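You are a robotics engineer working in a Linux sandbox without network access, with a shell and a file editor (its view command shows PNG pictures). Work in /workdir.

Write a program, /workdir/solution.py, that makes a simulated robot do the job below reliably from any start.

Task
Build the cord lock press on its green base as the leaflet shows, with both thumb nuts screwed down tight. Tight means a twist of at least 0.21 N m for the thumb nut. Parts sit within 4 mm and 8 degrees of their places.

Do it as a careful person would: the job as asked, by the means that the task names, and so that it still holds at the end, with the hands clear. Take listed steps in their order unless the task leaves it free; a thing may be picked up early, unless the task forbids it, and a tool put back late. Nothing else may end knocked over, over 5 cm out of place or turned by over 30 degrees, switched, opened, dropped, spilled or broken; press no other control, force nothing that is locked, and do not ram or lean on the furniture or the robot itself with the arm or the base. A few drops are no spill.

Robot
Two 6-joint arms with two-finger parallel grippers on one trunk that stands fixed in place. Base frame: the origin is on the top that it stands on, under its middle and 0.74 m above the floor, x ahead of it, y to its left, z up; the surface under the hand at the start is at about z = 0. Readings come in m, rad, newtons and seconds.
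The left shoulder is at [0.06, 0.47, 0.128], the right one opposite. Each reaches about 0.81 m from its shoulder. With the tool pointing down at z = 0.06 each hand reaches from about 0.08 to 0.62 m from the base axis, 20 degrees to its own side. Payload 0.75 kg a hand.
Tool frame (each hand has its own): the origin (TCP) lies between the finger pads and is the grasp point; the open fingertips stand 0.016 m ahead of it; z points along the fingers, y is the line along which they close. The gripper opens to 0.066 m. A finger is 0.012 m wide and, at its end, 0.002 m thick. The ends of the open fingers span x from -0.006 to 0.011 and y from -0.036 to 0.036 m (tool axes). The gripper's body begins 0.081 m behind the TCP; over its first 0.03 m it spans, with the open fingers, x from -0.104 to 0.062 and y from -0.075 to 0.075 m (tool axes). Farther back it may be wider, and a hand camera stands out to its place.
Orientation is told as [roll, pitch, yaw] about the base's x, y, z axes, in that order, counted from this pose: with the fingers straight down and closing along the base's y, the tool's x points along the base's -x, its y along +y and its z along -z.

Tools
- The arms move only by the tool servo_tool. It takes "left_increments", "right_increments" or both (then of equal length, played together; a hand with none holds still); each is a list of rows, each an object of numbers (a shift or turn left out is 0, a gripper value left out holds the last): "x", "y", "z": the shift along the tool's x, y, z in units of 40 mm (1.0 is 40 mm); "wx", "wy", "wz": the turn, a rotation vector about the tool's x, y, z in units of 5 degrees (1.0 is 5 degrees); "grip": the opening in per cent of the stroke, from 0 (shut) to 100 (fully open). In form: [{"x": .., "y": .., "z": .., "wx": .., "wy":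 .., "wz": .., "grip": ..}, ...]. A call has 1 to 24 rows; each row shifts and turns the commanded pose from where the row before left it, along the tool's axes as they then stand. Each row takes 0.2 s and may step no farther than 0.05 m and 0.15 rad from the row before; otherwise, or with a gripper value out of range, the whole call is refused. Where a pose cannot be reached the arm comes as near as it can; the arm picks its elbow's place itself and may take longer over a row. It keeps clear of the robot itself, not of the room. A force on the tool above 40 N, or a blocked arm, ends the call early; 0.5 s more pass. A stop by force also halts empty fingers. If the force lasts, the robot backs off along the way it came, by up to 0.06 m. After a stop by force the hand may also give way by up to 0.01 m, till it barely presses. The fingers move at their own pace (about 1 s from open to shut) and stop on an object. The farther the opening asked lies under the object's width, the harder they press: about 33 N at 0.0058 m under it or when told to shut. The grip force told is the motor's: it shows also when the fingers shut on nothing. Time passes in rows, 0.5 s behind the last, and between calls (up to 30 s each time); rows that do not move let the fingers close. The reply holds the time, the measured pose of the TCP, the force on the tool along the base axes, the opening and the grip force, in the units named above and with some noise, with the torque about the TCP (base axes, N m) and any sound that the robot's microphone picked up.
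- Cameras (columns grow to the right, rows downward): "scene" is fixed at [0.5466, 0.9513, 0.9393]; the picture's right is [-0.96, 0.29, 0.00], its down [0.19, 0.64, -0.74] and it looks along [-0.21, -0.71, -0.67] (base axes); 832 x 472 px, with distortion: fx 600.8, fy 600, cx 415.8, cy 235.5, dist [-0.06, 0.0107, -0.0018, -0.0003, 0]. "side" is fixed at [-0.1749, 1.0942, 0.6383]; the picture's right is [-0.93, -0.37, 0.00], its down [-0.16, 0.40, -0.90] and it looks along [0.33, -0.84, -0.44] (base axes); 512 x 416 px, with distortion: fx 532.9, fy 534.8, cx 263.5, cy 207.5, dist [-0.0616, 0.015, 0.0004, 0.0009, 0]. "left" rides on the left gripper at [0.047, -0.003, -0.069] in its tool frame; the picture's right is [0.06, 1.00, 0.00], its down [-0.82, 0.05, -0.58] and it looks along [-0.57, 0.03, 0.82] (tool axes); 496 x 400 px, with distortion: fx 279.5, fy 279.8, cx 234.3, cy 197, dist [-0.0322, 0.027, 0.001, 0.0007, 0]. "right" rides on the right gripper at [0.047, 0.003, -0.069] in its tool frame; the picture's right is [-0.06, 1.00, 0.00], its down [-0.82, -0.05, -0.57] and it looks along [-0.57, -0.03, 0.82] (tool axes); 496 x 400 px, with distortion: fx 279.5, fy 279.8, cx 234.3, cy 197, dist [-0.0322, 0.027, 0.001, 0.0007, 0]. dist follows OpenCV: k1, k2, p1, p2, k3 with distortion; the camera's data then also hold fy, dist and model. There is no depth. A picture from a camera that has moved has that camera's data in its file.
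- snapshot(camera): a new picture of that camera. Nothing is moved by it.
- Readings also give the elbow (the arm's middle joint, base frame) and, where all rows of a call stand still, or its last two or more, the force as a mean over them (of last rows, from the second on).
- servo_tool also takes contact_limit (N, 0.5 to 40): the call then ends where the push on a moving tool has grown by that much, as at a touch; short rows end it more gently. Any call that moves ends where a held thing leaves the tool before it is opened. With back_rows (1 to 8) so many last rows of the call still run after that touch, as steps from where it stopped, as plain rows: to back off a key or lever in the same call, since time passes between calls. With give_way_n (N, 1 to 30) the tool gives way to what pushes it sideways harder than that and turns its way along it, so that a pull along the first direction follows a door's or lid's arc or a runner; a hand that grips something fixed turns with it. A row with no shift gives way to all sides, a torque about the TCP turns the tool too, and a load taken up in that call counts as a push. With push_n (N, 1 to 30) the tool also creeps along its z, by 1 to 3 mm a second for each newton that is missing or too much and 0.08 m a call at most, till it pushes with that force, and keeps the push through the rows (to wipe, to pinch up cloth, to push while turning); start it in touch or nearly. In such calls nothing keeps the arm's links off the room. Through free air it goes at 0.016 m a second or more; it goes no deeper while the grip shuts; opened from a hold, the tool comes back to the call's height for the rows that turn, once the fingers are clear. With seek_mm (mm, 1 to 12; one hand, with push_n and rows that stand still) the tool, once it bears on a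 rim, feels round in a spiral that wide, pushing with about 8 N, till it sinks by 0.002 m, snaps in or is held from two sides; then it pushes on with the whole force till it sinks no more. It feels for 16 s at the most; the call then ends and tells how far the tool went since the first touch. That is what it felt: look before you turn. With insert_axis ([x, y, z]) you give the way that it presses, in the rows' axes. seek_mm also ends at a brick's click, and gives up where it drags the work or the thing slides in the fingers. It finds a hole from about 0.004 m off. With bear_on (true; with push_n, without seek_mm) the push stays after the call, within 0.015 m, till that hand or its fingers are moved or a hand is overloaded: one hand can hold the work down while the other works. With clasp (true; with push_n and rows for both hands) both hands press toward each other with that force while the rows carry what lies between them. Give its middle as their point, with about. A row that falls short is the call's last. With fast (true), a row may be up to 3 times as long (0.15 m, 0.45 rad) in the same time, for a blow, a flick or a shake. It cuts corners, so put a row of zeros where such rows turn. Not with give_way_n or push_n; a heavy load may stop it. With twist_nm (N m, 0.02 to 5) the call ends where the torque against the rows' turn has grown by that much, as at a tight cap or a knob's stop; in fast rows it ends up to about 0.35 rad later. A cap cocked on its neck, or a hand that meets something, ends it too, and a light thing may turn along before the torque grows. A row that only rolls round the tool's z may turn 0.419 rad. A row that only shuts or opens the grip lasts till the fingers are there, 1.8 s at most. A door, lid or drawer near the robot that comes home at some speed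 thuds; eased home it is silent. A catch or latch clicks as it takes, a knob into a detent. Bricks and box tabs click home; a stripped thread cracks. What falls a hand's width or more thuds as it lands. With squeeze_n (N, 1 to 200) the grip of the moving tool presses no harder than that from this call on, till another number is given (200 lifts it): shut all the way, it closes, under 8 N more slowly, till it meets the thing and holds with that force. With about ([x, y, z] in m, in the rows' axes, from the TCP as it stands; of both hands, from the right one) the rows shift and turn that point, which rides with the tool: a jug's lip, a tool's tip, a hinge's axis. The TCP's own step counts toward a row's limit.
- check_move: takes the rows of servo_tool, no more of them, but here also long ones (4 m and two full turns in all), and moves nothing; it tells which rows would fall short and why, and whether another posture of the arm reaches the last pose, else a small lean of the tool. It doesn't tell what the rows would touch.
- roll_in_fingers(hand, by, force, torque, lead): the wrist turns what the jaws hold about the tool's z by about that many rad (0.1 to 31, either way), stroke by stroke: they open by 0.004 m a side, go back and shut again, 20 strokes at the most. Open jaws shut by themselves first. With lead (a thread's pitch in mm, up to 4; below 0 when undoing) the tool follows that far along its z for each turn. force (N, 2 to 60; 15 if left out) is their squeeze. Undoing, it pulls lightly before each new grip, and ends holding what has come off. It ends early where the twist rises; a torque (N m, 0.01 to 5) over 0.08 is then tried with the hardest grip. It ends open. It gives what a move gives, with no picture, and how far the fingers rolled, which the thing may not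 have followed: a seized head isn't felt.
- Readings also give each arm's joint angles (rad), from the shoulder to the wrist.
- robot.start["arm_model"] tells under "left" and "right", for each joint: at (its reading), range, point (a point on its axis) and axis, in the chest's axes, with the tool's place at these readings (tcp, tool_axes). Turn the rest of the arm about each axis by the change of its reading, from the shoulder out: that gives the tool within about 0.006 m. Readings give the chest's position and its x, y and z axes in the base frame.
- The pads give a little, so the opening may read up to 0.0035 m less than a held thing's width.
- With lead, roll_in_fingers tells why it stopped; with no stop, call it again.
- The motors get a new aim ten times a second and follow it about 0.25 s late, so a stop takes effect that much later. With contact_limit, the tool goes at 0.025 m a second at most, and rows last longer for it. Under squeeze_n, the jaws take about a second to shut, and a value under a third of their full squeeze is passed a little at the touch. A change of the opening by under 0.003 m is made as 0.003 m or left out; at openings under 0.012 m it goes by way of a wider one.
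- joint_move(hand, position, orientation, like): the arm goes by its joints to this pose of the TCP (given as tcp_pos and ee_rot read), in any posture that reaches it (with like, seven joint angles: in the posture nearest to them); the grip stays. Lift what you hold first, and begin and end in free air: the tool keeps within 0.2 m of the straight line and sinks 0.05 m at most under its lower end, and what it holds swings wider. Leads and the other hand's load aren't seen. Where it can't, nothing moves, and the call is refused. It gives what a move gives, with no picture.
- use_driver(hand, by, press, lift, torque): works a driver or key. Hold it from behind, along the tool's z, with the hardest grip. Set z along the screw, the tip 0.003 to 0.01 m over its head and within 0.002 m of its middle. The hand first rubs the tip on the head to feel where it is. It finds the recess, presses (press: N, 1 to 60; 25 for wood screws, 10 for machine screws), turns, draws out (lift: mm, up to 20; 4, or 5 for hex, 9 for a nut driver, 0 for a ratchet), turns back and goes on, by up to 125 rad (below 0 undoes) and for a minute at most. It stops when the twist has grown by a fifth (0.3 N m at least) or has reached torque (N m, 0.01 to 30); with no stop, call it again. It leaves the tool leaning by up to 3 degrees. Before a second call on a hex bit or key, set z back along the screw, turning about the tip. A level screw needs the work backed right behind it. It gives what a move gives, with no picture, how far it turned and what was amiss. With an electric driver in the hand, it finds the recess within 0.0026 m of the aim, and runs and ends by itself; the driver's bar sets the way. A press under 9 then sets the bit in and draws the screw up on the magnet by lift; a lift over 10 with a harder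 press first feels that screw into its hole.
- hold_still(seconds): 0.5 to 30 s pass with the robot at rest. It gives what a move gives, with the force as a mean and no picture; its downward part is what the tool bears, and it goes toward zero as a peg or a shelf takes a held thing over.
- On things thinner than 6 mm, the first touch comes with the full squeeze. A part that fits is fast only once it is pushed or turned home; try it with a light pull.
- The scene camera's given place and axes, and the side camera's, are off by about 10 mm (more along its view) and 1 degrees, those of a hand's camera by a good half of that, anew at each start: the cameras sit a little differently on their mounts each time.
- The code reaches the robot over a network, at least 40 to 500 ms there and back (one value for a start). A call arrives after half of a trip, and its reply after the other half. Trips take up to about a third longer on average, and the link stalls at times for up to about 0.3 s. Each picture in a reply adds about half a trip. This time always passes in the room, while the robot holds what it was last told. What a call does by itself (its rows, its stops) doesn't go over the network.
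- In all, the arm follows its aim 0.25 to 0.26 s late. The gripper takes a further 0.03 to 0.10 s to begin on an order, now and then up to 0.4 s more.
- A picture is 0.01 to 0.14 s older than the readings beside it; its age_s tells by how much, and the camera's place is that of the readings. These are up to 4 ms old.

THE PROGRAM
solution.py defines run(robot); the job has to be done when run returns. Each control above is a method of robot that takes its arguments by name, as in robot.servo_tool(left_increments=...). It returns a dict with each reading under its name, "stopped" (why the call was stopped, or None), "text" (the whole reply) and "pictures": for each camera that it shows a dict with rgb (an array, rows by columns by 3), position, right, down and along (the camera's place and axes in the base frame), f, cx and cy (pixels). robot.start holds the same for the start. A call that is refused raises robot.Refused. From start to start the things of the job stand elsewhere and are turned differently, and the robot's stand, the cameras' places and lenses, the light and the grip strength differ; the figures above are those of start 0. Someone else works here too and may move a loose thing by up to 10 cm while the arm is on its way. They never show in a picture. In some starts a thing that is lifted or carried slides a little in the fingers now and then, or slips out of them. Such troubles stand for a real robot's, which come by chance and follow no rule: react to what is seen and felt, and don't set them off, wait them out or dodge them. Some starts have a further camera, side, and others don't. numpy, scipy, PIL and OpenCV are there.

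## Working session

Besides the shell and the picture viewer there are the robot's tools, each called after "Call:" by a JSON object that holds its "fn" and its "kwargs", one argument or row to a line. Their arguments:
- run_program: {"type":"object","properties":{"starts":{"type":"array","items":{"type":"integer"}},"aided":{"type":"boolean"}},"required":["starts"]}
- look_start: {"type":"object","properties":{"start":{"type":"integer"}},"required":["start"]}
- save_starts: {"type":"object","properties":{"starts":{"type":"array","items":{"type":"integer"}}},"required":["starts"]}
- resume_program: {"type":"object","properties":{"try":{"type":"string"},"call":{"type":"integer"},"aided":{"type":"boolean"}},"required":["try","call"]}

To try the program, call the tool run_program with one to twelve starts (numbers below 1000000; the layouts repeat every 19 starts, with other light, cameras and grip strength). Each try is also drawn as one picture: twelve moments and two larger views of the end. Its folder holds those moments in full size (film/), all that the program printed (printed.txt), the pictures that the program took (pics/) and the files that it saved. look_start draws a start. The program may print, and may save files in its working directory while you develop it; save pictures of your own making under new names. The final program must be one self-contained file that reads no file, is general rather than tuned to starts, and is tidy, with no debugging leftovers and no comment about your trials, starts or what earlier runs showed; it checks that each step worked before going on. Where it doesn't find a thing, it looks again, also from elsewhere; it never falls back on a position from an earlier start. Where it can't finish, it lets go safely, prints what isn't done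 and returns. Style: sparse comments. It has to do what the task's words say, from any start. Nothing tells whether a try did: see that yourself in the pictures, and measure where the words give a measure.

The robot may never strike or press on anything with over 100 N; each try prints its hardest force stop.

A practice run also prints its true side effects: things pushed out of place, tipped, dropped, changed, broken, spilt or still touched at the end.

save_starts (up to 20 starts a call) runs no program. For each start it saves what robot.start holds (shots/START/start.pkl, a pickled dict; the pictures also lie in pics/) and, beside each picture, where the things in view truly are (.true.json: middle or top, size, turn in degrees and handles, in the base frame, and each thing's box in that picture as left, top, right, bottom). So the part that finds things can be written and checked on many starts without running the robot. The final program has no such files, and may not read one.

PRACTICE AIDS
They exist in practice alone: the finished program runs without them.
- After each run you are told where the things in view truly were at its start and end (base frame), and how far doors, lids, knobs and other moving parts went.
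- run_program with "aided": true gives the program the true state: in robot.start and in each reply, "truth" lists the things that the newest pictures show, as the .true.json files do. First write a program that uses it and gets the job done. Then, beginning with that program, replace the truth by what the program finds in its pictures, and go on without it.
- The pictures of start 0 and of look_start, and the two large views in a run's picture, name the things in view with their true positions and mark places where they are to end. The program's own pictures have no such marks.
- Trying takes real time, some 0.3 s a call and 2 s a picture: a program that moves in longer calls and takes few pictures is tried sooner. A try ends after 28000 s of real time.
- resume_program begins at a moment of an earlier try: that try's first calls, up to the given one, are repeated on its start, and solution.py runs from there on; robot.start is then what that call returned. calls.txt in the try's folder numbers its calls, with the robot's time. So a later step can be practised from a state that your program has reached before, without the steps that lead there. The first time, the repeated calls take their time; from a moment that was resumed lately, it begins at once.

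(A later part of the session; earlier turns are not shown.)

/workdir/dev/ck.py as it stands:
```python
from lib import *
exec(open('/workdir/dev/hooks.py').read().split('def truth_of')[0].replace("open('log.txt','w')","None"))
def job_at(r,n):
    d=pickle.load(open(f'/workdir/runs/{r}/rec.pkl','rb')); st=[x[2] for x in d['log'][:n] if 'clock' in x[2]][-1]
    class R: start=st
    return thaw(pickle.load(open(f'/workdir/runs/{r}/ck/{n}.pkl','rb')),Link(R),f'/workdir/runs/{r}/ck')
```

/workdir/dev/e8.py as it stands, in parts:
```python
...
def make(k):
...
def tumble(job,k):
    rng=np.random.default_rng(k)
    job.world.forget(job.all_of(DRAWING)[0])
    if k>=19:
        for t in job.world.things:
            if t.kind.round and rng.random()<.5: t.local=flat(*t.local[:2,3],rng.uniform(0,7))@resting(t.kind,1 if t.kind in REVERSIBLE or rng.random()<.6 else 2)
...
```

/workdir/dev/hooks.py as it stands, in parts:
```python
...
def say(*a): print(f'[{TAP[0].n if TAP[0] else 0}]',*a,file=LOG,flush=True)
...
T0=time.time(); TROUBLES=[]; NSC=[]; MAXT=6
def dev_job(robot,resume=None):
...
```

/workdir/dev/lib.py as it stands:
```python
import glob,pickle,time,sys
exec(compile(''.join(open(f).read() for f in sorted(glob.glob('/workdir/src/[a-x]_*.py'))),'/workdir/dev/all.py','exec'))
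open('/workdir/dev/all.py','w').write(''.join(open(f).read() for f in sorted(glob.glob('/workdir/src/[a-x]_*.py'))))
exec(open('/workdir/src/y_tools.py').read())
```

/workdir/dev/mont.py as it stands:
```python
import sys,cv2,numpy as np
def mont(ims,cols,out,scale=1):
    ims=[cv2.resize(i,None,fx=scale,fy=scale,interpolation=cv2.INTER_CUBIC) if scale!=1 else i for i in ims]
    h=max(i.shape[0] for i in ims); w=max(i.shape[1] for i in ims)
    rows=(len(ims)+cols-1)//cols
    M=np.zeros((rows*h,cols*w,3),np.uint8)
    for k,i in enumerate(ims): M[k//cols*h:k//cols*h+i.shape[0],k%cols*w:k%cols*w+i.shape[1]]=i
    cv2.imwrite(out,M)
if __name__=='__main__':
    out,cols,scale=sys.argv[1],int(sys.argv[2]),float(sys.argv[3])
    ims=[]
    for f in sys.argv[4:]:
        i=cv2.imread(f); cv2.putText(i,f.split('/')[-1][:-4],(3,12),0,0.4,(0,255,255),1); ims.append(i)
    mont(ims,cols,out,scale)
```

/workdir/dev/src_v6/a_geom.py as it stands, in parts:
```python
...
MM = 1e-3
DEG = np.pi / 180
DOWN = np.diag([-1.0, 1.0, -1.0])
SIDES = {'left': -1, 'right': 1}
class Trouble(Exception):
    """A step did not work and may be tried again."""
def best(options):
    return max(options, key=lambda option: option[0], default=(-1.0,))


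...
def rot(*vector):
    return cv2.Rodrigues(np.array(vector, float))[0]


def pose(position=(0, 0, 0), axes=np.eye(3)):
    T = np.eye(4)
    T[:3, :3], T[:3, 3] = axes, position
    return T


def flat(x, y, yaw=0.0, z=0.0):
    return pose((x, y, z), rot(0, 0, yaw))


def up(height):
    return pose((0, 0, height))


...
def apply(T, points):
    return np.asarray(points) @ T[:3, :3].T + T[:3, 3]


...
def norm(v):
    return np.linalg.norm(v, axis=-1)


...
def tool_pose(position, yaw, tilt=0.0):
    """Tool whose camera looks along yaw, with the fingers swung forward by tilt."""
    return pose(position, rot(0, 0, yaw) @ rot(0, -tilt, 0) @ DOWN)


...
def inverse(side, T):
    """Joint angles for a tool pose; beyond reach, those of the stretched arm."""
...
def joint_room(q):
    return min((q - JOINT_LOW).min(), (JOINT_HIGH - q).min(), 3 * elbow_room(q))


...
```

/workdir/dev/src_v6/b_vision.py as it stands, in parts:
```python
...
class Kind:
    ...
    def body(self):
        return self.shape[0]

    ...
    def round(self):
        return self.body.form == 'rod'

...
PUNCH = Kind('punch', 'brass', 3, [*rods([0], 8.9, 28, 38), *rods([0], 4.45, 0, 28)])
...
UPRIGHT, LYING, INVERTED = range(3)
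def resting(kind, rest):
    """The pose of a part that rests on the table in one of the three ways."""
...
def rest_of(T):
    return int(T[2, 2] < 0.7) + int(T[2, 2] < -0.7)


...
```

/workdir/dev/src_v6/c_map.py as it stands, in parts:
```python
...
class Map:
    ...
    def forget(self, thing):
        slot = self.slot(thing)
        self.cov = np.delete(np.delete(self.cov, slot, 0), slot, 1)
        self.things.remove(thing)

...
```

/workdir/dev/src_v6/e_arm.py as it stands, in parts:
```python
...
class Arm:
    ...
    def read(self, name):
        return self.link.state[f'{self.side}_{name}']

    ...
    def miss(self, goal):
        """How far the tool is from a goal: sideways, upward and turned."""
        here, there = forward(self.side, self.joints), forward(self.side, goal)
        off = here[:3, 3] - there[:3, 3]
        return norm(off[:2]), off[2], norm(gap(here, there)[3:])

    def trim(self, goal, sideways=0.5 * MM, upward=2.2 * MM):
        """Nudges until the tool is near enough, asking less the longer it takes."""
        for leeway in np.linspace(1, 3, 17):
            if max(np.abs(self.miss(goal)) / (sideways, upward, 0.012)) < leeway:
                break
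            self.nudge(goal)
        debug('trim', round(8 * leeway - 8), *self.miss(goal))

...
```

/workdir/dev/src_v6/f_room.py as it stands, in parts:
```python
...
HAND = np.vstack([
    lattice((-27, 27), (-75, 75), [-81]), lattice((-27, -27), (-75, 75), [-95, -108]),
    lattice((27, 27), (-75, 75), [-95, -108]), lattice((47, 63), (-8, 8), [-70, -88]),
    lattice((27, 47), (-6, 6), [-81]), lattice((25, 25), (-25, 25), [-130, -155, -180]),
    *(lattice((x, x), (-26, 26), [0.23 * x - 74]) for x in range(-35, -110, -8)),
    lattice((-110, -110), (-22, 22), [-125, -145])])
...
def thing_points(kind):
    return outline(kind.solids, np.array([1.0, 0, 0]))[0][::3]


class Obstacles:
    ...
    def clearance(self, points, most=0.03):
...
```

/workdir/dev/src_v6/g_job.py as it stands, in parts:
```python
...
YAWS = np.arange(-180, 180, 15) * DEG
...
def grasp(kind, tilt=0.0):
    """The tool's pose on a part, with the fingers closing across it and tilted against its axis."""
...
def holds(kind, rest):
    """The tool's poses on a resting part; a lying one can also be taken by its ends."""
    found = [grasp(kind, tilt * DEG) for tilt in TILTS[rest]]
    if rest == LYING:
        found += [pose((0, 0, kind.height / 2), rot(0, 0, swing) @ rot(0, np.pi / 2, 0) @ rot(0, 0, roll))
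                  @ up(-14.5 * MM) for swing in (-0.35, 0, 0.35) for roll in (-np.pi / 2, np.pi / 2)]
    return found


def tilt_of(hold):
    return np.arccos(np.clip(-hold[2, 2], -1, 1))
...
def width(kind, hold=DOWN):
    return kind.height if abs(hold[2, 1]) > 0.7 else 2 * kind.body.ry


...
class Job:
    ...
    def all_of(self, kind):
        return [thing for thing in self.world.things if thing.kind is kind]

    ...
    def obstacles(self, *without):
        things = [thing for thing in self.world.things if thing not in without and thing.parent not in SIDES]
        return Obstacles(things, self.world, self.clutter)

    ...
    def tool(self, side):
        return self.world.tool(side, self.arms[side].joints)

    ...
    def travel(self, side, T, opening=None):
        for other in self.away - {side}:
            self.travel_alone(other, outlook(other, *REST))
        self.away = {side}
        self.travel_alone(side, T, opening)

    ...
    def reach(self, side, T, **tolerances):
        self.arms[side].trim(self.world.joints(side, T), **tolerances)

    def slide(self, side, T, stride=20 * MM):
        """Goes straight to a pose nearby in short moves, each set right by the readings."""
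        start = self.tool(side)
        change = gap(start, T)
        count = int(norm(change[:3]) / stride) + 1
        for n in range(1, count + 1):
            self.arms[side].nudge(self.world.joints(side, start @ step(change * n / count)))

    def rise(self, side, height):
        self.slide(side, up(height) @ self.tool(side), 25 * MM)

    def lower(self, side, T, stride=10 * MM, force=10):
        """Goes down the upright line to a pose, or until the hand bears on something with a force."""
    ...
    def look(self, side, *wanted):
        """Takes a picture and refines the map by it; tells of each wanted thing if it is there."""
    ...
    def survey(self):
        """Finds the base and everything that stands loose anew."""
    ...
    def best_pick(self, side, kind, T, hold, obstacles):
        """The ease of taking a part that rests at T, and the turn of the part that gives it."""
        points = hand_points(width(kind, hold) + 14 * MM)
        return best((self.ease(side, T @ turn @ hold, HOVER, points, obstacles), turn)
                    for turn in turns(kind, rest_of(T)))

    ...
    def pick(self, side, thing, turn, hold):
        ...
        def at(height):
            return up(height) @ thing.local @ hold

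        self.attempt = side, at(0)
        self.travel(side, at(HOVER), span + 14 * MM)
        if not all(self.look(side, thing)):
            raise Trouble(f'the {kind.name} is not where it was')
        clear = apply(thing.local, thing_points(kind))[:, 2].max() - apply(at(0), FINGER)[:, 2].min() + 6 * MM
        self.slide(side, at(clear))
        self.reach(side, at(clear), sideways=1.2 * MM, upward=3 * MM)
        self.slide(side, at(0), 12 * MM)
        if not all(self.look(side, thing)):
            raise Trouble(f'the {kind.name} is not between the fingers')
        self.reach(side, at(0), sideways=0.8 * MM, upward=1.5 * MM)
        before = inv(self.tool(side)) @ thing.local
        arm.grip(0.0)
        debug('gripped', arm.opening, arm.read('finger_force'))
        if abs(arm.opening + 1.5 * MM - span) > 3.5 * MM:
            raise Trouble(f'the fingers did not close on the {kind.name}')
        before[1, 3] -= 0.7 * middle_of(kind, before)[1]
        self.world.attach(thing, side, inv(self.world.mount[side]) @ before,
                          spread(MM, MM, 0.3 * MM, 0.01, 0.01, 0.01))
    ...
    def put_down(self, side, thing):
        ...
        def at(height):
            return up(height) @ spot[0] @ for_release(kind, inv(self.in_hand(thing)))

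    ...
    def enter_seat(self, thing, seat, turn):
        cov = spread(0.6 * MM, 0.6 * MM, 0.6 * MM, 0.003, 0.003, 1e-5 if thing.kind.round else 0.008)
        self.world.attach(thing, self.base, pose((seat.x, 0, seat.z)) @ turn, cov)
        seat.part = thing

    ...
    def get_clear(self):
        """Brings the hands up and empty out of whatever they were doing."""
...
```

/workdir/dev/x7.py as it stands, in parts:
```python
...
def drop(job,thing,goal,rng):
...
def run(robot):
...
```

View /workdir/runs/029_start113/film.png

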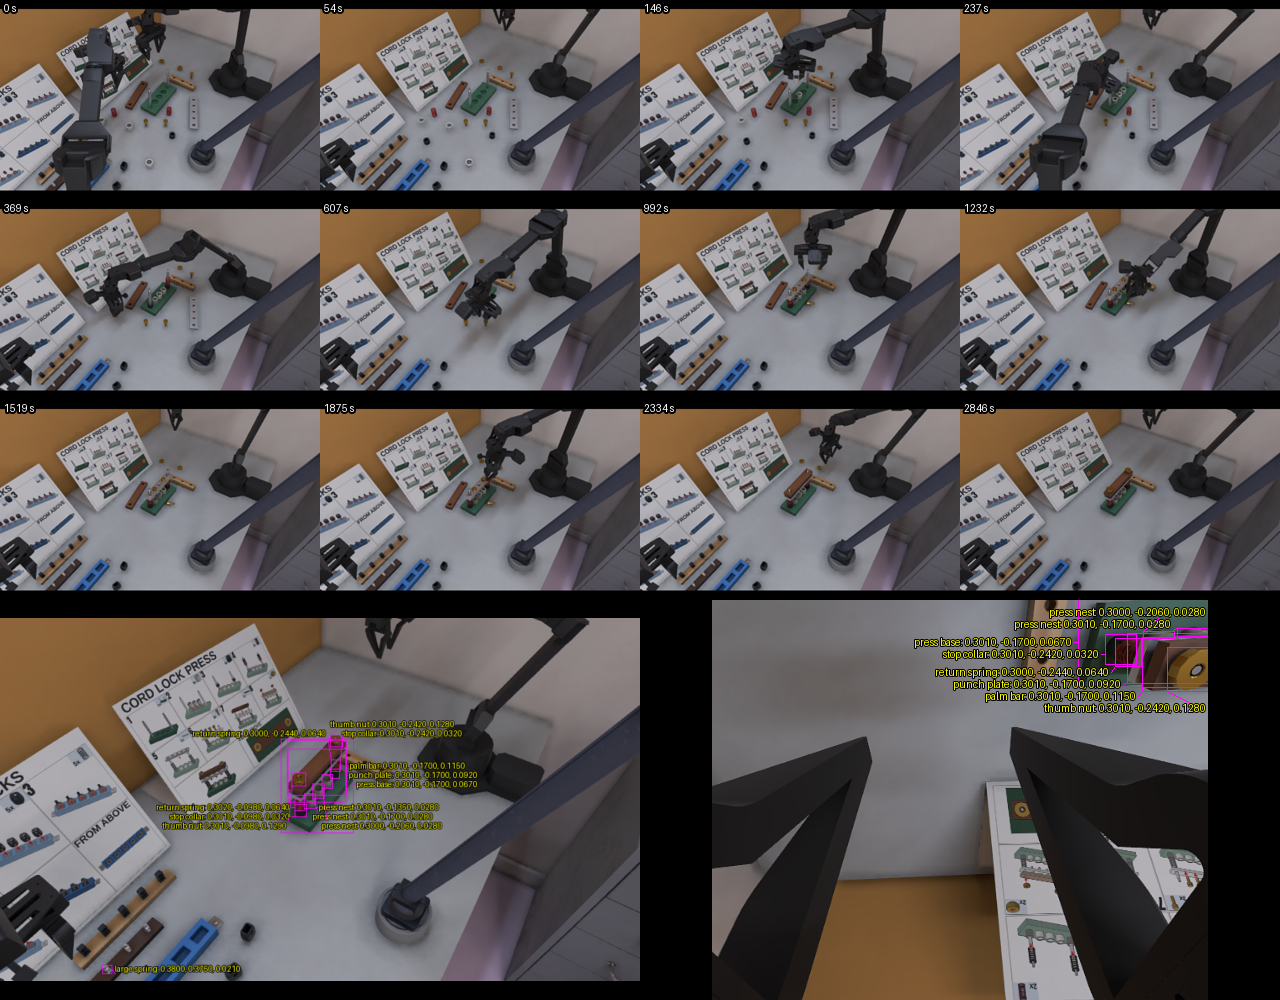

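```bash
cd /workdir; cat > dev/pl.py <<'E'
import json,glob,sys,numpy as np
np.set_printoptions(precision=0,suppress=True)
def load(run):
    F=sorted(glob.glob(f'/workdir/runs/{run}/pics/*.json'),key=lambda f:int(f.split('/')[-1].split('_')[0]))[4:]; out=[]
    for f in F:
        d=json.load(open(f)); R=np.array([d['right'],d['down'],d['along']]).T; s=1 if 'right' in f else -1
        M=np.array([(-0.06*s,0.9982,0),(-0.8168,-0.049*s,-0.5748),(-0.5738,-0.0344*s,0.8183)]).T
        A=R@M.T; out.append((f.split('/')[-1][:-5],np.array(d['position'])-A@(0.047,0.0028*s,-0.0688),A))
    return out
if __name__=='__main__':
    P=load(sys.argv[1]); i=0
    while i<len(P):
        if i+20<=len(P) and all('left' in p[0] for p in P[i:i+10]) and all('right' in p[0] for p in P[i+10:i+20]) and min(p[1][2] for p in P[i:i+20])>.2:
            print(f'\nSURVEY {P[i][0]}..{P[i+19][0]}'); i+=20; continue
        n,p,A=P[i]
        if int(sys.argv[2])<=int(n.split('_')[0])<=int(sys.argv[3]): print(n[:n.index('_')+2],p*1e3,'y%.0f t%.0f'%(np.degrees(np.arctan2(A[1,1],A[0,1]))-90,np.degrees(np.arccos(-A[2,2]))),end=' | ')
        i+=1
E
python dev/pl.py 029_start113 380 1400
```

```text
SURVEY 003_left..050_right

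SURVEY 380_left..420_right
423_r [148. -56.  99.] y4 t2 | 425_r [ 196. -104.   94.] y-266 t2 | 427_r [246. -53. 102.] y-177 t3 | 430_r [199.  -7.  97.] y-86 t2 | 434_r [196. -54.  92.] y-147 t2 | 440_r [195. -58.  45.] y-146 t1 | 445_r [195. -57.  92.] y-146 t1 | 
SURVEY 453_left..494_right
497_r [ 254. -367.   96.] y-94 t2 | 500_r [ 240. -467.   97.] y86 t2 | 502_r [ 293. -425.   96.] y-185 t2 | 504_r [ 282. -216.  171.] y-240 t3 | 506_r [ 314. -125.  168.] y-151 t2 | 509_r [ 229. -107.   98.] y-60 t2 | 512_r [ 206. -170.   96.] y30 t2 | 514_r [269. -12. 100.] y-27 t2 | 519_r [265. -11.  46.] y-26 t1 | 523_r [266. -12.  90.] y-26 t1 | 525_r [ 263. -248.  200.] y49 t2 | 529_r [ 302. -205.  147.] y49 t2 | 536_r [ 301. -204.  121.] y49 t2 | 540_r [ 300. -206.  163.] y49 t2 | 542_r [ 254. -386.  100.] y3 t7 | 547_r [ 249. -388.   48.] y4 t9 | 551_r [ 249. -388.   93.] y4 t9 | 554_r [305. -78. 204.] y-87 t11 | 558_r [ 299. -137.  149.] y-87 t10 | 568_r [ 300. -137.  120.] y-87 t9 | 572_r [ 301. -138.  163.] y-87 t9 | 575_r [ 244. -131.   76.] y-241 t26 | 582_r [ 238. -128.   28.] y-240 t26 | 
SURVEY 610_left..650_right
652_r [ 204. -199.   99.] y37 t2 | 655_r [ 279. -234.  166.] y-233 t2 | 657_r [ 302. -134.  170.] y-144 t2 | 660_r [ 216. -132.   97.] y-53 t2 | 662_r [ 253. -160.   70.] y38 t10 | 
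SURVEY 693_left..733_right
736_r [ 247. -163.   77.] y-142 t31 | 
SURVEY 752_left..791_right
794_r [ 249. -161.   80.] y39 t31 | 
SURVEY 810_left..850_right
852_r [ 236. -165.   72.] y-52 t23 | 857_r [ 236. -163.   35.] y-52 t24 | 
SURVEY 867_left..907_right
909_r [ 255. -160.   76.] y38 t11 | 
SURVEY 940_left..980_right
982_r [ 243. -170.   79.] y-52 t11 | 993_r [ 236. -168.   34.] y-53 t11 | 
SURVEY 1020_left..1060_right
1063_r [ 244. -163.   79.] y-143 t31 | 
SURVEY 1078_left..1117_right
1120_r [ 247. -160.   79.] y36 t31 | 
SURVEY 1135_left..1174_right
1178_r [ 252. -165.   76.] y-143 t11 | 
SURVEY 1197_left..1236_right
1239_r [ 237. -165.   79.] y-234 t23 | 1244_r [ 233. -168.   33.] y-231 t24 | 
SURVEY 1255_left..1294_right
1296_r [ 234. -167.   73.] y-52 t23 | 1303_r [ 234. -166.   33.] y-53 t23 | 1324_r [ 236. -176.   69.] y-53 t24 | 1326_r [ 186. -170.   71.] y4 t23 | 1335_r [ 183. -169.   68.] y4 t23 | 1337_r [ 194. -145.   70.] y-265 t35 | 1345_r [ 193. -148.   18.] y-265 t36 | 1351_r [ 194. -148.   62.] y-265 t36 | 1354_r [ 301. -238.  193.] y-267 t43 | 1360_r [ 299. -174.  144.] y-267 t42 | 1372_r [ 297. -174.  121.] y-267 t45 | 1376_r [ 299. -175.  163.] y-267 t44 | 1379_r [ 411. -135.   74.] y-75 t9 | 1384_r [ 406. -136.   19.] y-74 t9 | 1388_r [ 407. -136.   63.] y-75 t8 | 1390_r [ 357. -142.  167.] y-86 t9 | 1392_r [ 255. -140.  172.] y-87 t10 | 1398_r [ 301. -173.  157.] y-87 t9 | 
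SURVEY 1437_left..1476_right
```

```bash
cd /workdir; P=runs/029_start113/pics; python dev/mont.py /tmp/m.png 4 0.62 $P/504_right.png $P/509_right.png $P/512_right.png $P/575_right.png $P/582_right.png $P/652_right.png $P/660_right.png $P/662_right.png $P/736_right.png $P/852_right.png $P/857_right.png $P/993_right.png $P/1244_right.png $P/1303_right.png $P/1324_right.png $P/1376_right.png
```

```text
(no output)
```

View /tmp/m.png

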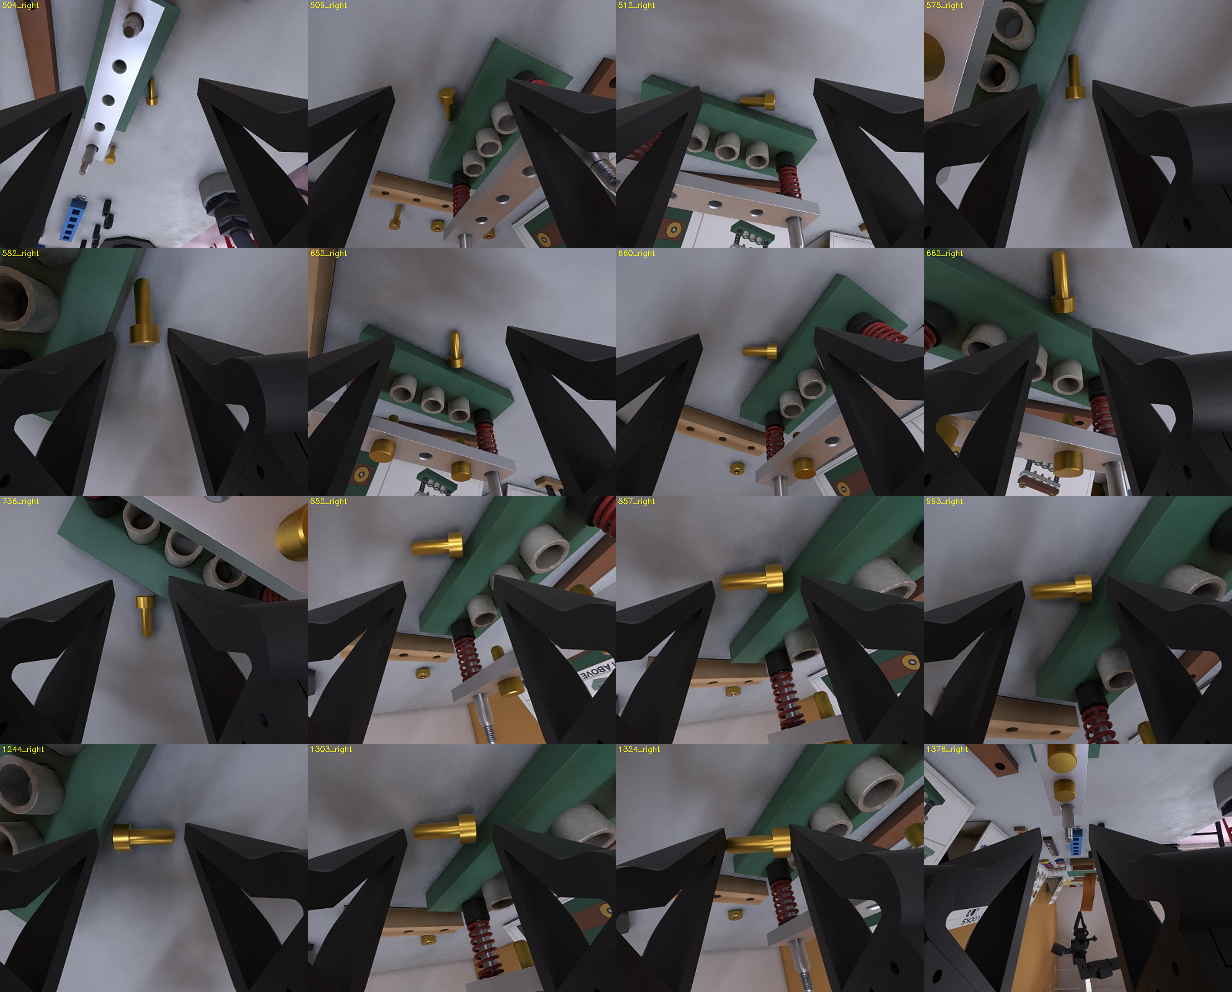

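```bash
cd /workdir; cat > dev/e36.py <<'E'
import pickle,glob,re,numpy as np
F=[];rem=[]
for f in sorted(glob.glob('/workdir/runs/02[238]_*/log.txt')):
    log=pickle.load(open(f.replace('log.txt','rec.pkl'),'rb'))['log']; L=open(f).read().split('\n'); N=lambda l:int(l[1:l.index(']')])
    for i,l in enumerate(L):
        if '] gripped' in l:
            j=max(k for k in range(i) if '] pick' in L[k]); s=L[j].split()[2]; looks=[N(x) for x in L[j:i] if '] look' in x]
            if len(looks)<2: continue
            F.append(max(log[n-1][2][s+'_contact_force'][2] for n in range(looks[-2]+1,N(l)) if log[n-1][0]=='servo_tool'))
print(len(F),np.percentile(F,[50,90,99,100]))
A=[float(m[1]) for f in glob.glob('/workdir/runs/02[238]_*/log.txt') for m in re.finditer(r'  at \[.*?\] F \[\S+ \S+ (\S+)\]',open(f).read())]
print(len(A),np.percentile(A,[50,90,95,99,100]))
E
python dev/e36.py; sed -n '/class R/,$p' dev/ck.py | head -20; cat dev/x7.py | head -30
```

```text
302 [ 3.     3.5    4.099 20.3  ]
1704 [ 2.3    4.     5.4    9.794 15.9  ]
    class R: start=st
    return thaw(pickle.load(open(f'/workdir/runs/{r}/ck/{n}.pkl','rb')),Link(R),f'/workdir/runs/{r}/ck')
MAXT=9
def drop(job,thing,goal,rng):
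    k=thing.kind; opts=[]
    for side in SIDES:
        for hold in holds(k,UPRIGHT):
            s,turn=job.best_pick(side,k,thing.local,hold,job.obstacles(thing))
            pts=hand_points(width(k)+.02); ob=job.obstacles(thing)
            e,G=best((job.ease(side,goal@t@hold,.02,pts,ob),goal@t@hold) for t in turns(k))
            opts.append((min(s,e),side,turn,hold,G))
    sc,side,turn,hold,G=best(opts)
    if sc<.2: say('SKIP',k.name); return
    try:
        job.pick(side,thing,turn,hold)
        job.travel(side,up(.03)@G); job.slide(side,G); job.arms[side].grip(width(k)+.02); say('DROP',k.name,goal[:3,3])
    except Trouble as e: say('TROUBLE',e)
    job.world.forget(thing); job.rise(side,.06)
def run(robot):
    job=dev_job(robot); rng=np.random.default_rng(int(abs(robot.start['left_tcp_pos'][0]+robot.start['right_tcp_pos'][1])*1e6)); U=rng.uniform
    try:
        job.survey(); B=job.base.local; s=rng.choice([-1,1])
        for k,x in zip(rng.permutation([NEST,COLLAR,SPRING,PUNCH,NUT])[:2],(-.03,.03)):
            drop(job,rng.choice(job.all_of(k)),B@pose((x+U(-.01,.01),-s*U(.012,.022),.022+U(.012,.04)),rot(U(-.3,.3),U(-.3,.3),0)),rng)
        a,b=rng.permutation([PLATE,BAR])
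        drop(job,job.all_of(a)[0],B@pose((U(-.05,.05),s*U(.03,.055),.15),rot(0,0,U(-.4,.4))),rng)
        other=rng.choice([t for t in job.world.things if t.parent is None and t.kind in(HOLDER,NEST,NUT,COLLAR) and abs(t.local[1,3])<.25 and .15<t.local[0,3]<.42])
        drop(job,job.all_of(b)[0],flat(*other.local[:2,3],U(0,3))@pose((U(-.06,.06),U(-.01,.01),.11)),rng)
        debug('checkpoint',job)
        job.tour()
    except Exception: say(traceback.format_exc())
    say('END t=%.0f real=%.0f'%(job.link.state['clock'],time.time()-T0))
```

```bash
cd /workdir; python dev/pl.py 029_start114 250 700 | tr '|' '\n' | awk '{printf "%s ",$1}'; ls runs/029_start114/film; awk '$2>1140 && $2<1250 {printf "%s:%s:%s ",$1,$2,substr($4,1,2)}' runs/029_start113/calls.txt
```

```text
 SURVEY 252_l 271_l 276_l 281_l 288_l 293_l 295_l 303_l 319_l 323_l 328_l 336_l 340_l 343_l 348_l 365_l 369_l 373_l 380_l 385_l 388_l 390_l 394_l 407_l 411_l 415_r 420_r 426_r 429_r 433_r 441_r 446_r 449_l 457_l 463_l 467_l 472_l 485_l 489_l 494_r 499_r 504_r 508_r 514_r 528_r 532_r 535_l 540_l 544_l 547_l 549_l 554_l 562_l 566_l 570_r 576_r 580_r 582_r 586_r 590_r 594_r 606_r 615_r 625_r 636_r 646_r 661_r 668_r 673_r 681_r 686_r 694_r 699_l  00_0s.png
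01_39s.png
02_119s.png
03_177s.png
04_278s.png
05_396s.png
06_607s.png
07_834s.png
08_1030s.png
09_1205s.png
10_1486s.png
11_1651s.png
690:1140.2:se 691:1141.1:se 692:1142.9:se 693:1144.7:se 694:1146.3:se 695:1148.1:se 696:1149.6:se 697:1155.1:se 698:1157.9:se 699:1160.5:se 700:1160.6:sn 701:1162.2:se 702:1162.2:sn 703:1164.8:se 704:1164.8:sn 705:1166.6:se 706:1166.7:sn 707:1169.1:se 708:1169.2:sn 709:1171.0:se 710:1171.1:sn 711:1175.5:se 712:1175.6:sn 713:1178.1:se 714:1178.2:sn 715:1180.0:se 716:1180.1:sn 717:1182.9:se 718:1182.9:sn 719:1185.2:se 720:1187.8:se 721:1187.8:sn 722:1189.4:se 723:1189.5:sn 724:1191.9:se 725:1192.0:sn 726:1193.8:se 727:1193.9:sn 728:1196.3:se 729:1196.3:sn 730:1198.2:se 731:1198.2:sn 732:1202.7:se 733:1202.7:sn 734:1205.3:se 735:1205.4:sn 736:1207.2:se 737:1207.3:sn 738:1210.1:se 739:1210.2:sn 740:1232.4:se 741:1232.5:sn 742:1234.3:se 743:1235.6:se 744:1236.4:se 745:1237.4:se 746:1238.2:se 747:1239.3:se 748:1240.6:se 749:1241.6:se 750:1243.2:se 751:1245.0:se 752:1246.5:se 753:1248.1:se 754:1249.7:se 
```

```bash
cd /workdir; cat > dev/e37.py <<'E'
from e8 import *
rng=np.random.default_rng(int(sys.argv[1])); U=rng.uniform
for kind in [globals()[a] for a in sys.argv[3:]]:
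    out=[]
    for n in range(int(sys.argv[2])):
        job=make(int(rng.integers(19))); tumble(job,0)
        for seat in job.seats:
            if seat.kind is kind: break
            job.enter_seat(next(t for t in job.all_of(seat.kind) if t.parent is None),seat,np.eye(4))
        for t in job.all_of(kind)[1:]: job.world.forget(t)
        th=job.all_of(kind)[0]; s=rng.choice([-1,1]); yaw=U(0,2*np.pi); T=flat(U(-.08,.08),0,yaw)@resting(kind,LYING)
        P=apply(T,thing_points(kind)); T[1,3]+=s*(.04+U(0,.004))-(P[:,1].min() if s>0 else P[:,1].max()); th.local=job.base.local@T
        ob=job.obstacles(th)
        if ob.clearance(apply(th.local,thing_points(kind)))<-.001: continue
        sc,w=best((job.best_pick(sd,kind,th.local,h,ob)[0],width(kind,h)) for sd in SIDES for h in holds(kind,LYING))
        out.append((round(sc,2),round(w*1e3),round(np.degrees(yaw*s)%360)))
    print(kind.name,len(out),'tight',sum(o[0]<.06 for o in out),[(float(a),b,c) for a,b,c in sorted(out)[:14]],flush=True)
E
cd dev; export OMP_NUM_THREADS=1; (timeout 250 python e37.py 1 30 PUNCH NUT > /tmp/a.txt 2>&1 & timeout 250 python e37.py 2 20 NEST COLLAR SPRING > /tmp/b.txt 2>&1; wait); cat /tmp/a.txt /tmp/b.txt
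```

```text
punch 29 tight 14 [(0.01, 38, 10), (0.02, 38, 246), (0.03, 38, 23), (0.03, 38, 307), (0.04, 18, 152), (0.04, 18, 261), (0.04, 38, 11), (0.04, 38, 155), (0.04, 38, 170), (0.04, 38, 215), (0.04, 38, 310), (0.05, 18, 280), (0.05, 38, 208), (0.05, 38, 208)]
nut 30 tight 19 [(-0.02, 27, 279), (-0.01, 27, 90), (0.02, 27, 137), (0.02, 27, 297), (0.02, 27, 302), (0.03, 14, 55), (0.03, 14, 304), (0.03, 27, 54), (0.03, 27, 247), (0.03, 27, 264), (0.03, 27, 293), (0.04, 27, 279), (0.04, 27, 283), (0.05, 14, 140)]
nest 20 tight 7 [(0.04, 26, 122), (0.05, 26, 123), (0.05, 26, 207), (0.05, 26, 214), (0.05, 26, 246), (0.05, 26, 295), (0.05, 26, 306), (0.06, 26, 221), (0.06, 26, 253), (0.06, 26, 262), (0.25, 26, 60), (0.27, 26, 301), (0.29, 26, 137), (0.35, 26, 119)]
collar 19 tight 1 [(0.04, 20, 130), (0.06, 24, 69), (0.06, 24, 251), (0.22, 24, 70), (0.29, 20, 146), (0.31, 24, 277), (0.32, 24, 253), (0.38, 24, 253), (0.39, 20, 148), (0.4, 20, 342), (0.44, 20, 346), (0.47, 24, 268), (0.5, 20, 339), (0.58, 20, 12)]
spring 14 tight 0 [(0.23, 22, 262), (0.33, 44, 336), (0.35, 22, 318), (0.36, 22, 102), (0.36, 44, 344), (0.38, 44, 189), (0.43, 22, 145), (0.47, 22, 272), (0.49, 22, 306), (0.58, 44, 346), (0.8, 22, 61), (0.8, 22, 264), (1.0, 22, 88), (1.07, 22, 108)]
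```

```bash
cd /workdir; python - <<'E'
def sub(f,a,b):
    s=open(f).read(); assert s.count(a)==1,(f,a); open(f,'w').write(s.replace(a,b))
G='src/g_job.py'
sub(G,"""a lying one can also be taken by its ends.\"\"\"""","""a lying one can also be taken by its ends, or its shank.\"\"\"""")
sub(G,"""for roll in (-np.pi / 2, np.pi / 2)]
    return found
""","""for roll in (-np.pi / 2, np.pi / 2)]
    if rest == LYING and kind is PUNCH:
        found += [up(-20 * MM) @ grasp(kind, tilt * DEG) @ up(-2 * MM) for tilt in (-110, -90, -70, 70, 90, 110)]
    return found
""")
sub(G,"""    return kind.height if abs(hold[2, 1]) > 0.7 else 2 * kind.body.ry
""","""    if abs(hold[2, 1]) > 0.7:
        return kind.height
    by_shank = kind is PUNCH and apply(hold, (0, 0, 13 * MM))[2] < kind.body.low - 8 * MM
    return 2 * (kind.shape[1] if by_shank else kind.body).ry
""")
sub(G,"""        self.slide(side, at(0), 12 * MM)
        if not all(self.look(side, thing)):
            raise Trouble(f'the {kind.name} is not between the fingers')
""","""        self.lower(side, at(0), 8 * MM)
        if self.tool(side)[2, 3] > at(6 * MM)[2, 3] or not all(self.look(side, thing)):
            raise Trouble(f'the {kind.name} is not between the fingers')
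""")
sub('src/e_arm.py',"""            if max(np.abs(self.miss(goal)) / (sideways, upward, 0.012)) < leeway:""","""            if max(np.abs(self.miss(goal)) / (sideways, upward, 0.012)) < leeway or self.push > 15:""")
sub('src/e_arm.py',"""Nudges until the tool is near enough, asking less the longer it takes.""","""Nudges until the tool is near enough, asking less the longer it takes, or bears on something.""")
E
grep -n "width(" src/g_job.py | cut -c1-150; cd dev; export OMP_NUM_THREADS=1; timeout 250 python e37.py 1 40 PUNCH
```

```text
86:def width(kind, hold=DOWN):
356:        points = hand_points(width(kind, hold) + 14 * MM)
368:        obstacles, points = self.obstacles(), hand_points(width(seat.kind) + 8 * MM)
397:        points, body, takers = hand_points(width(kind, hold) + 10 * MM), thing_points(kind), self.takers(kind, rest)
431:                        gain = (rest - rest_after(hold)) * (picking > 0.3) - 0.2 * (width(kind, hold) != width(kind))
447:        arm, kind, span = self.arms[side], thing.kind, width(thing.kind, hold)
563:        arm.grip(width(kind) + 10 * MM)
605:        self.travel(side, at(HOVER), width(NUT) + 14 * MM)
614:        self.arms[side].grip(width(NUT) + 14 * MM)
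620:        if arm.opening < width(NUT) - 5 * MM:
622:        arm.grip(width(NUT) + 20 * MM)
637:        if abs(arm.opening - width(NUT)) > 3 * MM:
711:            if load and arm.opening < width(load.kind, inv(self.in_hand(load))) - 6 * MM:
punch 39 tight 9 [(0.01, 38, 10), (0.03, 38, 23), (0.03, 38, 307), (0.04, 18, 152), (0.04, 38, 11), (0.04, 38, 155), (0.04, 38, 170), (0.05, 9, 215), (0.05, 38, 330), (0.26, 9, 208), (0.27, 38, 331), (0.28, 9, 208), (0.29, 38, 347), (0.29, 38, 358)]
```

```bash
cd /workdir; python - <<'E'
def sub(f,a,b):
    s=open(f).read(); assert s.count(a)==1,(f,a); open(f,'w').write(s.replace(a,b))
G='src/g_job.py'
sub(G,"""def width(kind, hold=DOWN):
""","""def width(kind, hold=None):
    \"\"\"How far apart the fingers are in a hold, or in the plain grasp.\"\"\"
    hold = grasp(kind) if hold is None else hold
""")
E
cd dev; export OMP_NUM_THREADS=1; (timeout 280 python e8.py 0 6 18 19 20 21 22 > /tmp/a.txt 2>&1 & timeout 280 python e8.py 23 24 25 26 37 > /tmp/b.txt 2>&1; wait); cut -c1-330 /tmp/a.txt /tmp/b.txt
```

```text
0 l0 l20 l20 l30 l30 l0 l20 l0 r0d3 l0d3 r0d3 r30 r0 [r0:1.1>U] l0 14s
6 l10 l20 l10d3e0.62 l30 l30 l0 r20 r0 r0d3 r0d3 r10d3 r20 r0 [r0:1.1>U] l0 14s
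18 r0 r20 r30 l30 r30 r0 r10 r0 r0d3 r0d3 r10d3 r10 r0 r0 6s
19 l0 [l145:1.1>L] [l145:1.1>L] [l55:1.1>U] l20 [l55:1.1>U] l20 l30 l45d7 l0 l20 l0 r0d3 [r135:1.1>L] l35d7 [r90E:0.7>L] r35d7 r30 r0 [r145:1.1>L] [r55:1.1>U] l0 27s
20 l0 l20 [l55:1.1>U] r20 l30 [l70:1.1>L] r55 l45 l35 r0 r0d3 r35d7 r55d7 r10 r0 [r145:1.1>L] [r55:1.1>U] l0 23s
21 l0 [r145:1.1>L] [l55:1.1>U] r20 [l145:1.1>L] [l55:1.1>U] l20 l30 [l90:1.1>L] r35d14 l0 l35 r0 r0d3 r0d3 r0d3 r20 [r145:1.1>L] [r145:1.1>L] [r55:1.1>U] r0 [r45:1.1>U] l0 30s
22 l10 [l55:1.1>U] r20 [r145:1.1>L] [l55:1.1>U] r20 r45 l45 l45 [r90:1.1>L] l55 l20 r10d3 l35d7 [l135:1.1>L] l35d7 [r0:0.3>U] r0 [r55:1.1>U] r0 [l145:1.1>L] [r55:1.1>U] r0 27s
23 l0 [r145:1.1>L] [l55:1.1>U] l20 [r55:1.1>U] r20 l30 r30 r55 l35 l0 r0d3 r10d3 [r135:1.1>L] r45d7 l10 r0 r0 24s
24 l0 l20 [l145:1.1>L] [l55:1.1>U] l20 l30 l55d7 l0 l35 r0 r0d3 l10d3 [r90E:1.1>L] r45d7 r0 [r55:1.1>U] r0 [r55:1.1>U] l0 30s
25 l10 l20 [l145:1.1>L] [l55:1.1>U] r20 l30 l30 l45 [r70:0.0>L] l35 r0 r10d3 r35d7 [r90E:1.1>L] r35d7 r20 [r55:1.1>U] l0 [r55:1.0>U] r0 26s
26 r0 l30 [r45:0.6>U] r20 r30 l45 l10 [r90:1.1>L] r55 r0 r0d3 r0d3 r45d7 r0 r0 r0e0.61 15s
37 r30 [l55:1.1>U] r20 [l145:1.1>L] [l55:1.1>U] r20 l30 r55 r10 r45 r0 r0d3 r10d3 [l110:1.1>L] r35d7 r10 r0 [r55:1.1>U] r0 22s
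```

```bash
cd /workdir; python - <<'E'
s=open('dev/x7.py').read().split('def run')[0]
s+='''def run(robot):
    job=dev_job(robot); rng=np.random.default_rng(int(abs(robot.start['left_tcp_pos'][0]+robot.start['right_tcp_pos'][1])*1e6)); U=rng.uniform
    try:
        job.survey(); B=job.base.local; ob=job.obstacles()
        for x in (-.05,.05):
            G=max((B@pose((x,s*.062,.035),rot(0,0,U(0,6))@rot(.3,0,0)) for s in(1,-1)),key=lambda G:ob.clearance(apply(G,thing_points(PUNCH))-(0,0,.035),.04)-.02*G[0,3])
            drop(job,min(job.all_of(PUNCH),key=lambda t:norm(t.local[:2,3]-(.3,0))),G,rng)
        job.survey()
        for th in [t for t in job.all_of(PUNCH) if rest_of(t.local)==LYING]:
            try:
                sc,turn,side,hold=best((*job.best_pick(s,PUNCH,th.local,h,job.obstacles(th)),s,h) for s in SIDES for h in holds(PUNCH,LYING) if width(PUNCH,h)<.01)
                say('SHANK',sc); job.pick(side,th,turn,hold); job.put_down(side,th); say('SHANK OK')
            except Trouble as e: say('TROUBLE',e); job.get_clear()
        side='right'; ob=job.obstacles()
        sc,T=best((joint_room(inverse(side,T))+30*ob.clearance(apply(T,HAND)),T) for y in YAWS for s in(1,-1) for T in [job.base.local@flat(0,s*.03,y)@tool_pose((0,0,.02),0)])
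        job.travel(side,up(.06)@T,.012); job.slide(side,up(.027)@T); job.lower(side,T,8*MM); say('BLOCKED',job.tool(side)[2,3],job.arms[side].push); job.reach(side,T); say('BLOCKED',job.tool(side)[2,3],job.arms[side].push); job.rise(side,.06)
    except Exception: say(traceback.format_exc())
    say('END t=%.0f real=%.0f'%(job.link.state['clock'],time.time()-T0))
'''
open('dev/x10.py','w').write(s)
E
dev/build.sh src/y_tools.py dev/rec.py dev/hooks.py dev/x10.py
```

```text
(no output)
```

Call:
{"fn": "run_program", "kwargs": {
  "starts": [94,89,93,41],
  "aided": true
}}

```text
start 94: the program ran to its end; ended at 392 s after 206 calls; force stops 1, the hardest at 52 N; side effects: none; picture: runs/030_start94/film.png
truly, at the start (base frame, m): press base middle [0.3, -0.17, 0.067], turned -90.0 degrees; press nest middle [0.431, 0.079, 0.013], turned 178.0 degrees; brass punch middle [0.243, -0.388, 0.019], turned -84.0 degrees; press nest middle [0.314, 0.035, 0.013], turned -163.0 degrees; brass punch middle [0.195, -0.059, 0.019], turned -126.0 degrees; press nest middle [0.151, 0.124, 0.013], turned 142.0 degrees; brass punch middle [0.265, -0.014, 0.019], turned 83.0 degrees; stop collar middle [0.144, -0.028, 0.01], turned 71.0 degrees; return spring middle [0.414, 0.018, 0.023], turned 84.0 degrees; stop collar middle [0.349, 0.139, 0.01], turned 152.0 degrees; return spring middle [0.216, -0.121, 0.023], turned 113.0 degrees; punch plate middle [0.127, -0.187, 0.006], turned 117.0 degrees; palm bar middle [0.404, -0.134, 0.007], turned -78.0 degrees; thumb nut middle [0.444, -0.414, 0.007], turned -56.0 degrees; thumb nut middle [0.329, -0.42, 0.007], turned 145.0 degrees; large plunger middle [0.44, 0.193, 0.023], turned -90.0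 degrees
truly, at the end (base frame, m): press base middle [0.3, -0.17, 0.067], turned -90.0 degrees; press nest middle [0.431, 0.079, 0.013], turned 178.0 degrees; brass punch middle [0.243, -0.388, 0.019], turned -84.0 degrees; press nest middle [0.314, 0.035, 0.013], turned -163.0 degrees; brass punch middle [0.22, -0.031, 0.008], turned 104.0 degrees; press nest middle [0.151, 0.124, 0.013], turned 142.0 degrees; brass punch middle [0.393, -0.301, 0.007], turned -74.0 degrees; stop collar middle [0.144, -0.028, 0.01], turned 71.0 degrees; return spring middle [0.414, 0.018, 0.023], turned 84.0 degrees; stop collar middle [0.349, 0.139, 0.01], turned 152.0 degrees; return spring middle [0.216, -0.121, 0.023], turned 113.0 degrees; punch plate middle [0.126, -0.187, 0.006], turned 117.0 degrees; palm bar middle [0.405, -0.134, 0.007], turned -78.0 degrees; thumb nut middle [0.444, -0.414, 0.007], turned -56.0 degrees; thumb nut middle [0.329, -0.42, 0.007], turned 145.0 degrees; punch holder middle [0.26, -0.32, 0.012], turned 0.0 degrees

start 89: the program ran to its end; ended at 397 s after 217 calls; force stops 0; side effects: none; picture: runs/030_start89/film.png
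truly, at the start (base frame, m): press base middle [0.347, -0.124, 0.067], turned -87.0 degrees; press nest middle [0.295, 0.172, 0.013], turned 38.0 degrees; brass punch middle [0.298, 0.076, 0.019], turned -23.0 degrees; press nest middle [0.196, -0.217, 0.013], turned 90.0 degrees; brass punch middle [0.153, -0.233, 0.019], turned 131.0 degrees; press nest middle [0.355, 0.099, 0.013], turned -150.0 degrees; brass punch middle [0.353, 0.016, 0.019], turned 100.0 degrees; stop collar middle [0.402, 0.03, 0.01], turned -94.0 degrees; return spring middle [0.149, 0.007, 0.023], turned -104.0 degrees; stop collar middle [0.435, 0.123, 0.01], turned -33.0 degrees; return spring middle [0.444, -0.237, 0.023], turned -81.0 degrees; punch plate middle [0.165, -0.071, 0.006], turned -5.0 degrees; palm bar middle [0.459, -0.036, 0.007], turned -91.0 degrees; thumb nut middle [0.454, -0.423, 0.007], turned 118.0 degrees; thumb nut middle [0.18, -0.147, 0.007], turned 19.0 degrees; punch holder middle [0.31, -0.27, 0.012], turned 0.0 degrees
truly, at the end (base frame, m): press base middle [0.347, -0.124, 0.067], turned -87.0 degrees; press nest middle [0.295, 0.172, 0.013], turned 38.0 degrees; brass punch middle [0.444, -0.321, 0.007], turned 168.0 degrees; press nest middle [0.196, -0.217, 0.013], turned 90.0 degrees; brass punch middle [0.153, -0.233, 0.019], turned 131.0 degrees; press nest middle [0.355, 0.099, 0.013], turned -150.0 degrees; brass punch middle [0.266, 0.002, 0.008], turned 133.0 degrees; stop collar middle [0.402, 0.03, 0.01], turned -94.0 degrees; return spring middle [0.149, 0.007, 0.023], turned -104.0 degrees; stop collar middle [0.435, 0.123, 0.01], turned -33.0 degrees; return spring middle [0.444, -0.237, 0.023], turned -82.0 degrees; punch plate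 middle [0.165, -0.071, 0.006], turned -5.0 degrees; palm bar middle [0.459, -0.036, 0.007], turned -91.0 degrees; thumb nut middle [0.454, -0.423, 0.007], turned 118.0 degrees; thumb nut middle [0.18, -0.147, 0.007], turned 19.0 degrees; punch holder middle [0.31, -0.27, 0.012], turned 0.0 degrees

start 93: the program ran to its end; ended at 442 s after 209 calls; force stops 0; side effects: none; picture: runs/030_start93/film.png
truly, at the start (base frame, m): press base middle [0.289, -0.071, 0.067], turned -91.0 degrees; press nest middle [0.129, 0.171, 0.013], turned -80.0 degrees; brass punch middle [0.1, -0.244, 0.019], turned -157.0 degrees; press nest middle [0.087, 0.056, 0.013], turned 130.0 degrees; brass punch middle [0.356, 0.059, 0.019], turned -31.0 degrees; press nest middle [0.404, -0.132, 0.013], turned 163.0 degrees; brass punch middle [0.472, -0.302, 0.019], turned 33.0 degrees; stop collar middle [0.295, 0.105, 0.01], turned 143.0 degrees; return spring middle [0.312, 0.213, 0.023], turned -6.0 degrees; stop collar middle [0.143, -0.02, 0.01], turned 144.0 degrees; return spring middle [0.137, 0.031, 0.023], turned 96.0 degrees; punch plate middle [0.201, -0.076, 0.006], turned -91.0 degrees; palm bar middle [0.312, -0.372, 0.007], turned 102.0 degrees; thumb nut middle [0.383, -0.276, 0.007], turned 73.0 degrees; thumb nut middle [0.141, -0.107, 0.007], turned -3.0 degrees; large spring middle [0.38, 0.475, 0.021], turned -90.0 degrees
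truly, at the end (base frame, m): press base middle [0.289, -0.071, 0.067], turned -91.0 degrees; press nest middle [0.129, 0.171, 0.013], turned -80.0 degrees; brass punch middle [0.418, -0.198, 0.007], turned 47.0 degrees; press nest middle [0.087, 0.056, 0.013], turned 130.0 degrees; brass punch middle [0.391, -0.049, 0.007], turned 4.0 degrees; press nest middle [0.404, -0.132, 0.013], turned 163.0 degrees; brass punch middle [0.472, -0.302, 0.019], turned 33.0 degrees; stop collar middle [0.295, 0.105, 0.01], turned 143.0 degrees; return spring middle [0.312, 0.213, 0.023], turned -6.0 degrees; stop collar middle [0.143, -0.02, 0.01], turned 144.0 degrees; return spring middle [0.137, 0.031, 0.023], turned 96.0 degrees; punch plate middle [0.201, -0.076, 0.006], turned -91.0 degrees; palm bar middle [0.312, -0.372, 0.007], turned 102.0 degrees; thumb nut middle [0.383, -0.276, 0.007], turned 73.0 degrees; thumb nut middle [0.141, -0.107, 0.007], turned -3.0 degrees; punch holder middle [0.26, -0.22, 0.012], turned 0.0 degrees

start 41: the program ran to its end; ended at 488 s after 232 calls; force stops 0; side effects: none; picture: runs/030_start41/film.png
truly, at the start (base frame, m): press base middle [0.334, -0.073, 0.067], turned -86.0 degrees; press nest middle [0.205, 0.131, 0.013], turned 6.0 degrees; brass punch middle [0.185, -0.275, 0.019], turned -168.0 degrees; press nest middle [0.192, -0.012, 0.013], turned 122.0 degrees; brass punch middle [0.156, -0.069, 0.019], turned 160.0 degrees; press nest middle [0.156, 0.134, 0.013], turned 14.0 degrees; brass punch middle [0.251, 0.075, 0.019], turned -144.0 degrees; stop collar middle [0.371, 0.088, 0.01], turned 114.0 degrees; return spring middle [0.456, 0.127, 0.023], turned 88.0 degrees;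 stop collar middle [0.227, -0.118, 0.01], turned -1.0 degrees; return spring middle [0.252, 0.02, 0.023], turned -38.0 degrees; punch plate middle [0.096, 0.026, 0.006], turned 94.0 degrees; palm bar middle [0.42, -0.053, 0.007], turned -88.0 degrees; thumb nut middle [0.419, -0.273, 0.007], turned -157.0 degrees; thumb nut middle [0.197, -0.164, 0.007], turned -110.0 degrees; punch holder middle [0.26, -0.22, 0.012], turned 0.0 degrees
truly, at the end (base frame, m): press base middle [0.334, -0.073, 0.067], turned -86.0 degrees; press nest middle [0.205, 0.131, 0.013], turned 6.0 degrees; brass punch middle [0.185, -0.275, 0.019], turned -168.0 degrees; press nest middle [0.192, -0.012, 0.013], turned 122.0 degrees; brass punch middle [0.17, -0.077, 0.007], turned -141.0 degrees; press nest middle [0.156, 0.134, 0.013], turned 14.0 degrees; brass punch middle [0.294, 0.074, 0.007], turned -119.0 degrees; stop collar middle [0.371, 0.088, 0.01], turned 114.0 degrees; return spring middle [0.456, 0.127, 0.023], turned 88.0 degrees; stop collar middle [0.227, -0.118, 0.01], turned -1.0 degrees; return spring middle [0.252, 0.02, 0.023], turned -38.0 degrees; punch plate middle [0.096, 0.026, 0.006], turned 94.0 degrees; palm bar middle [0.42, -0.053, 0.007], turned -88.0 degrees; thumb nut middle [0.419, -0.273, 0.007], turned -157.0 degrees; thumb nut middle [0.197, -0.164, 0.007], turned -110.0 degrees; punch holder middle [0.26, -0.22, 0.012], turned 0.0 degrees
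```

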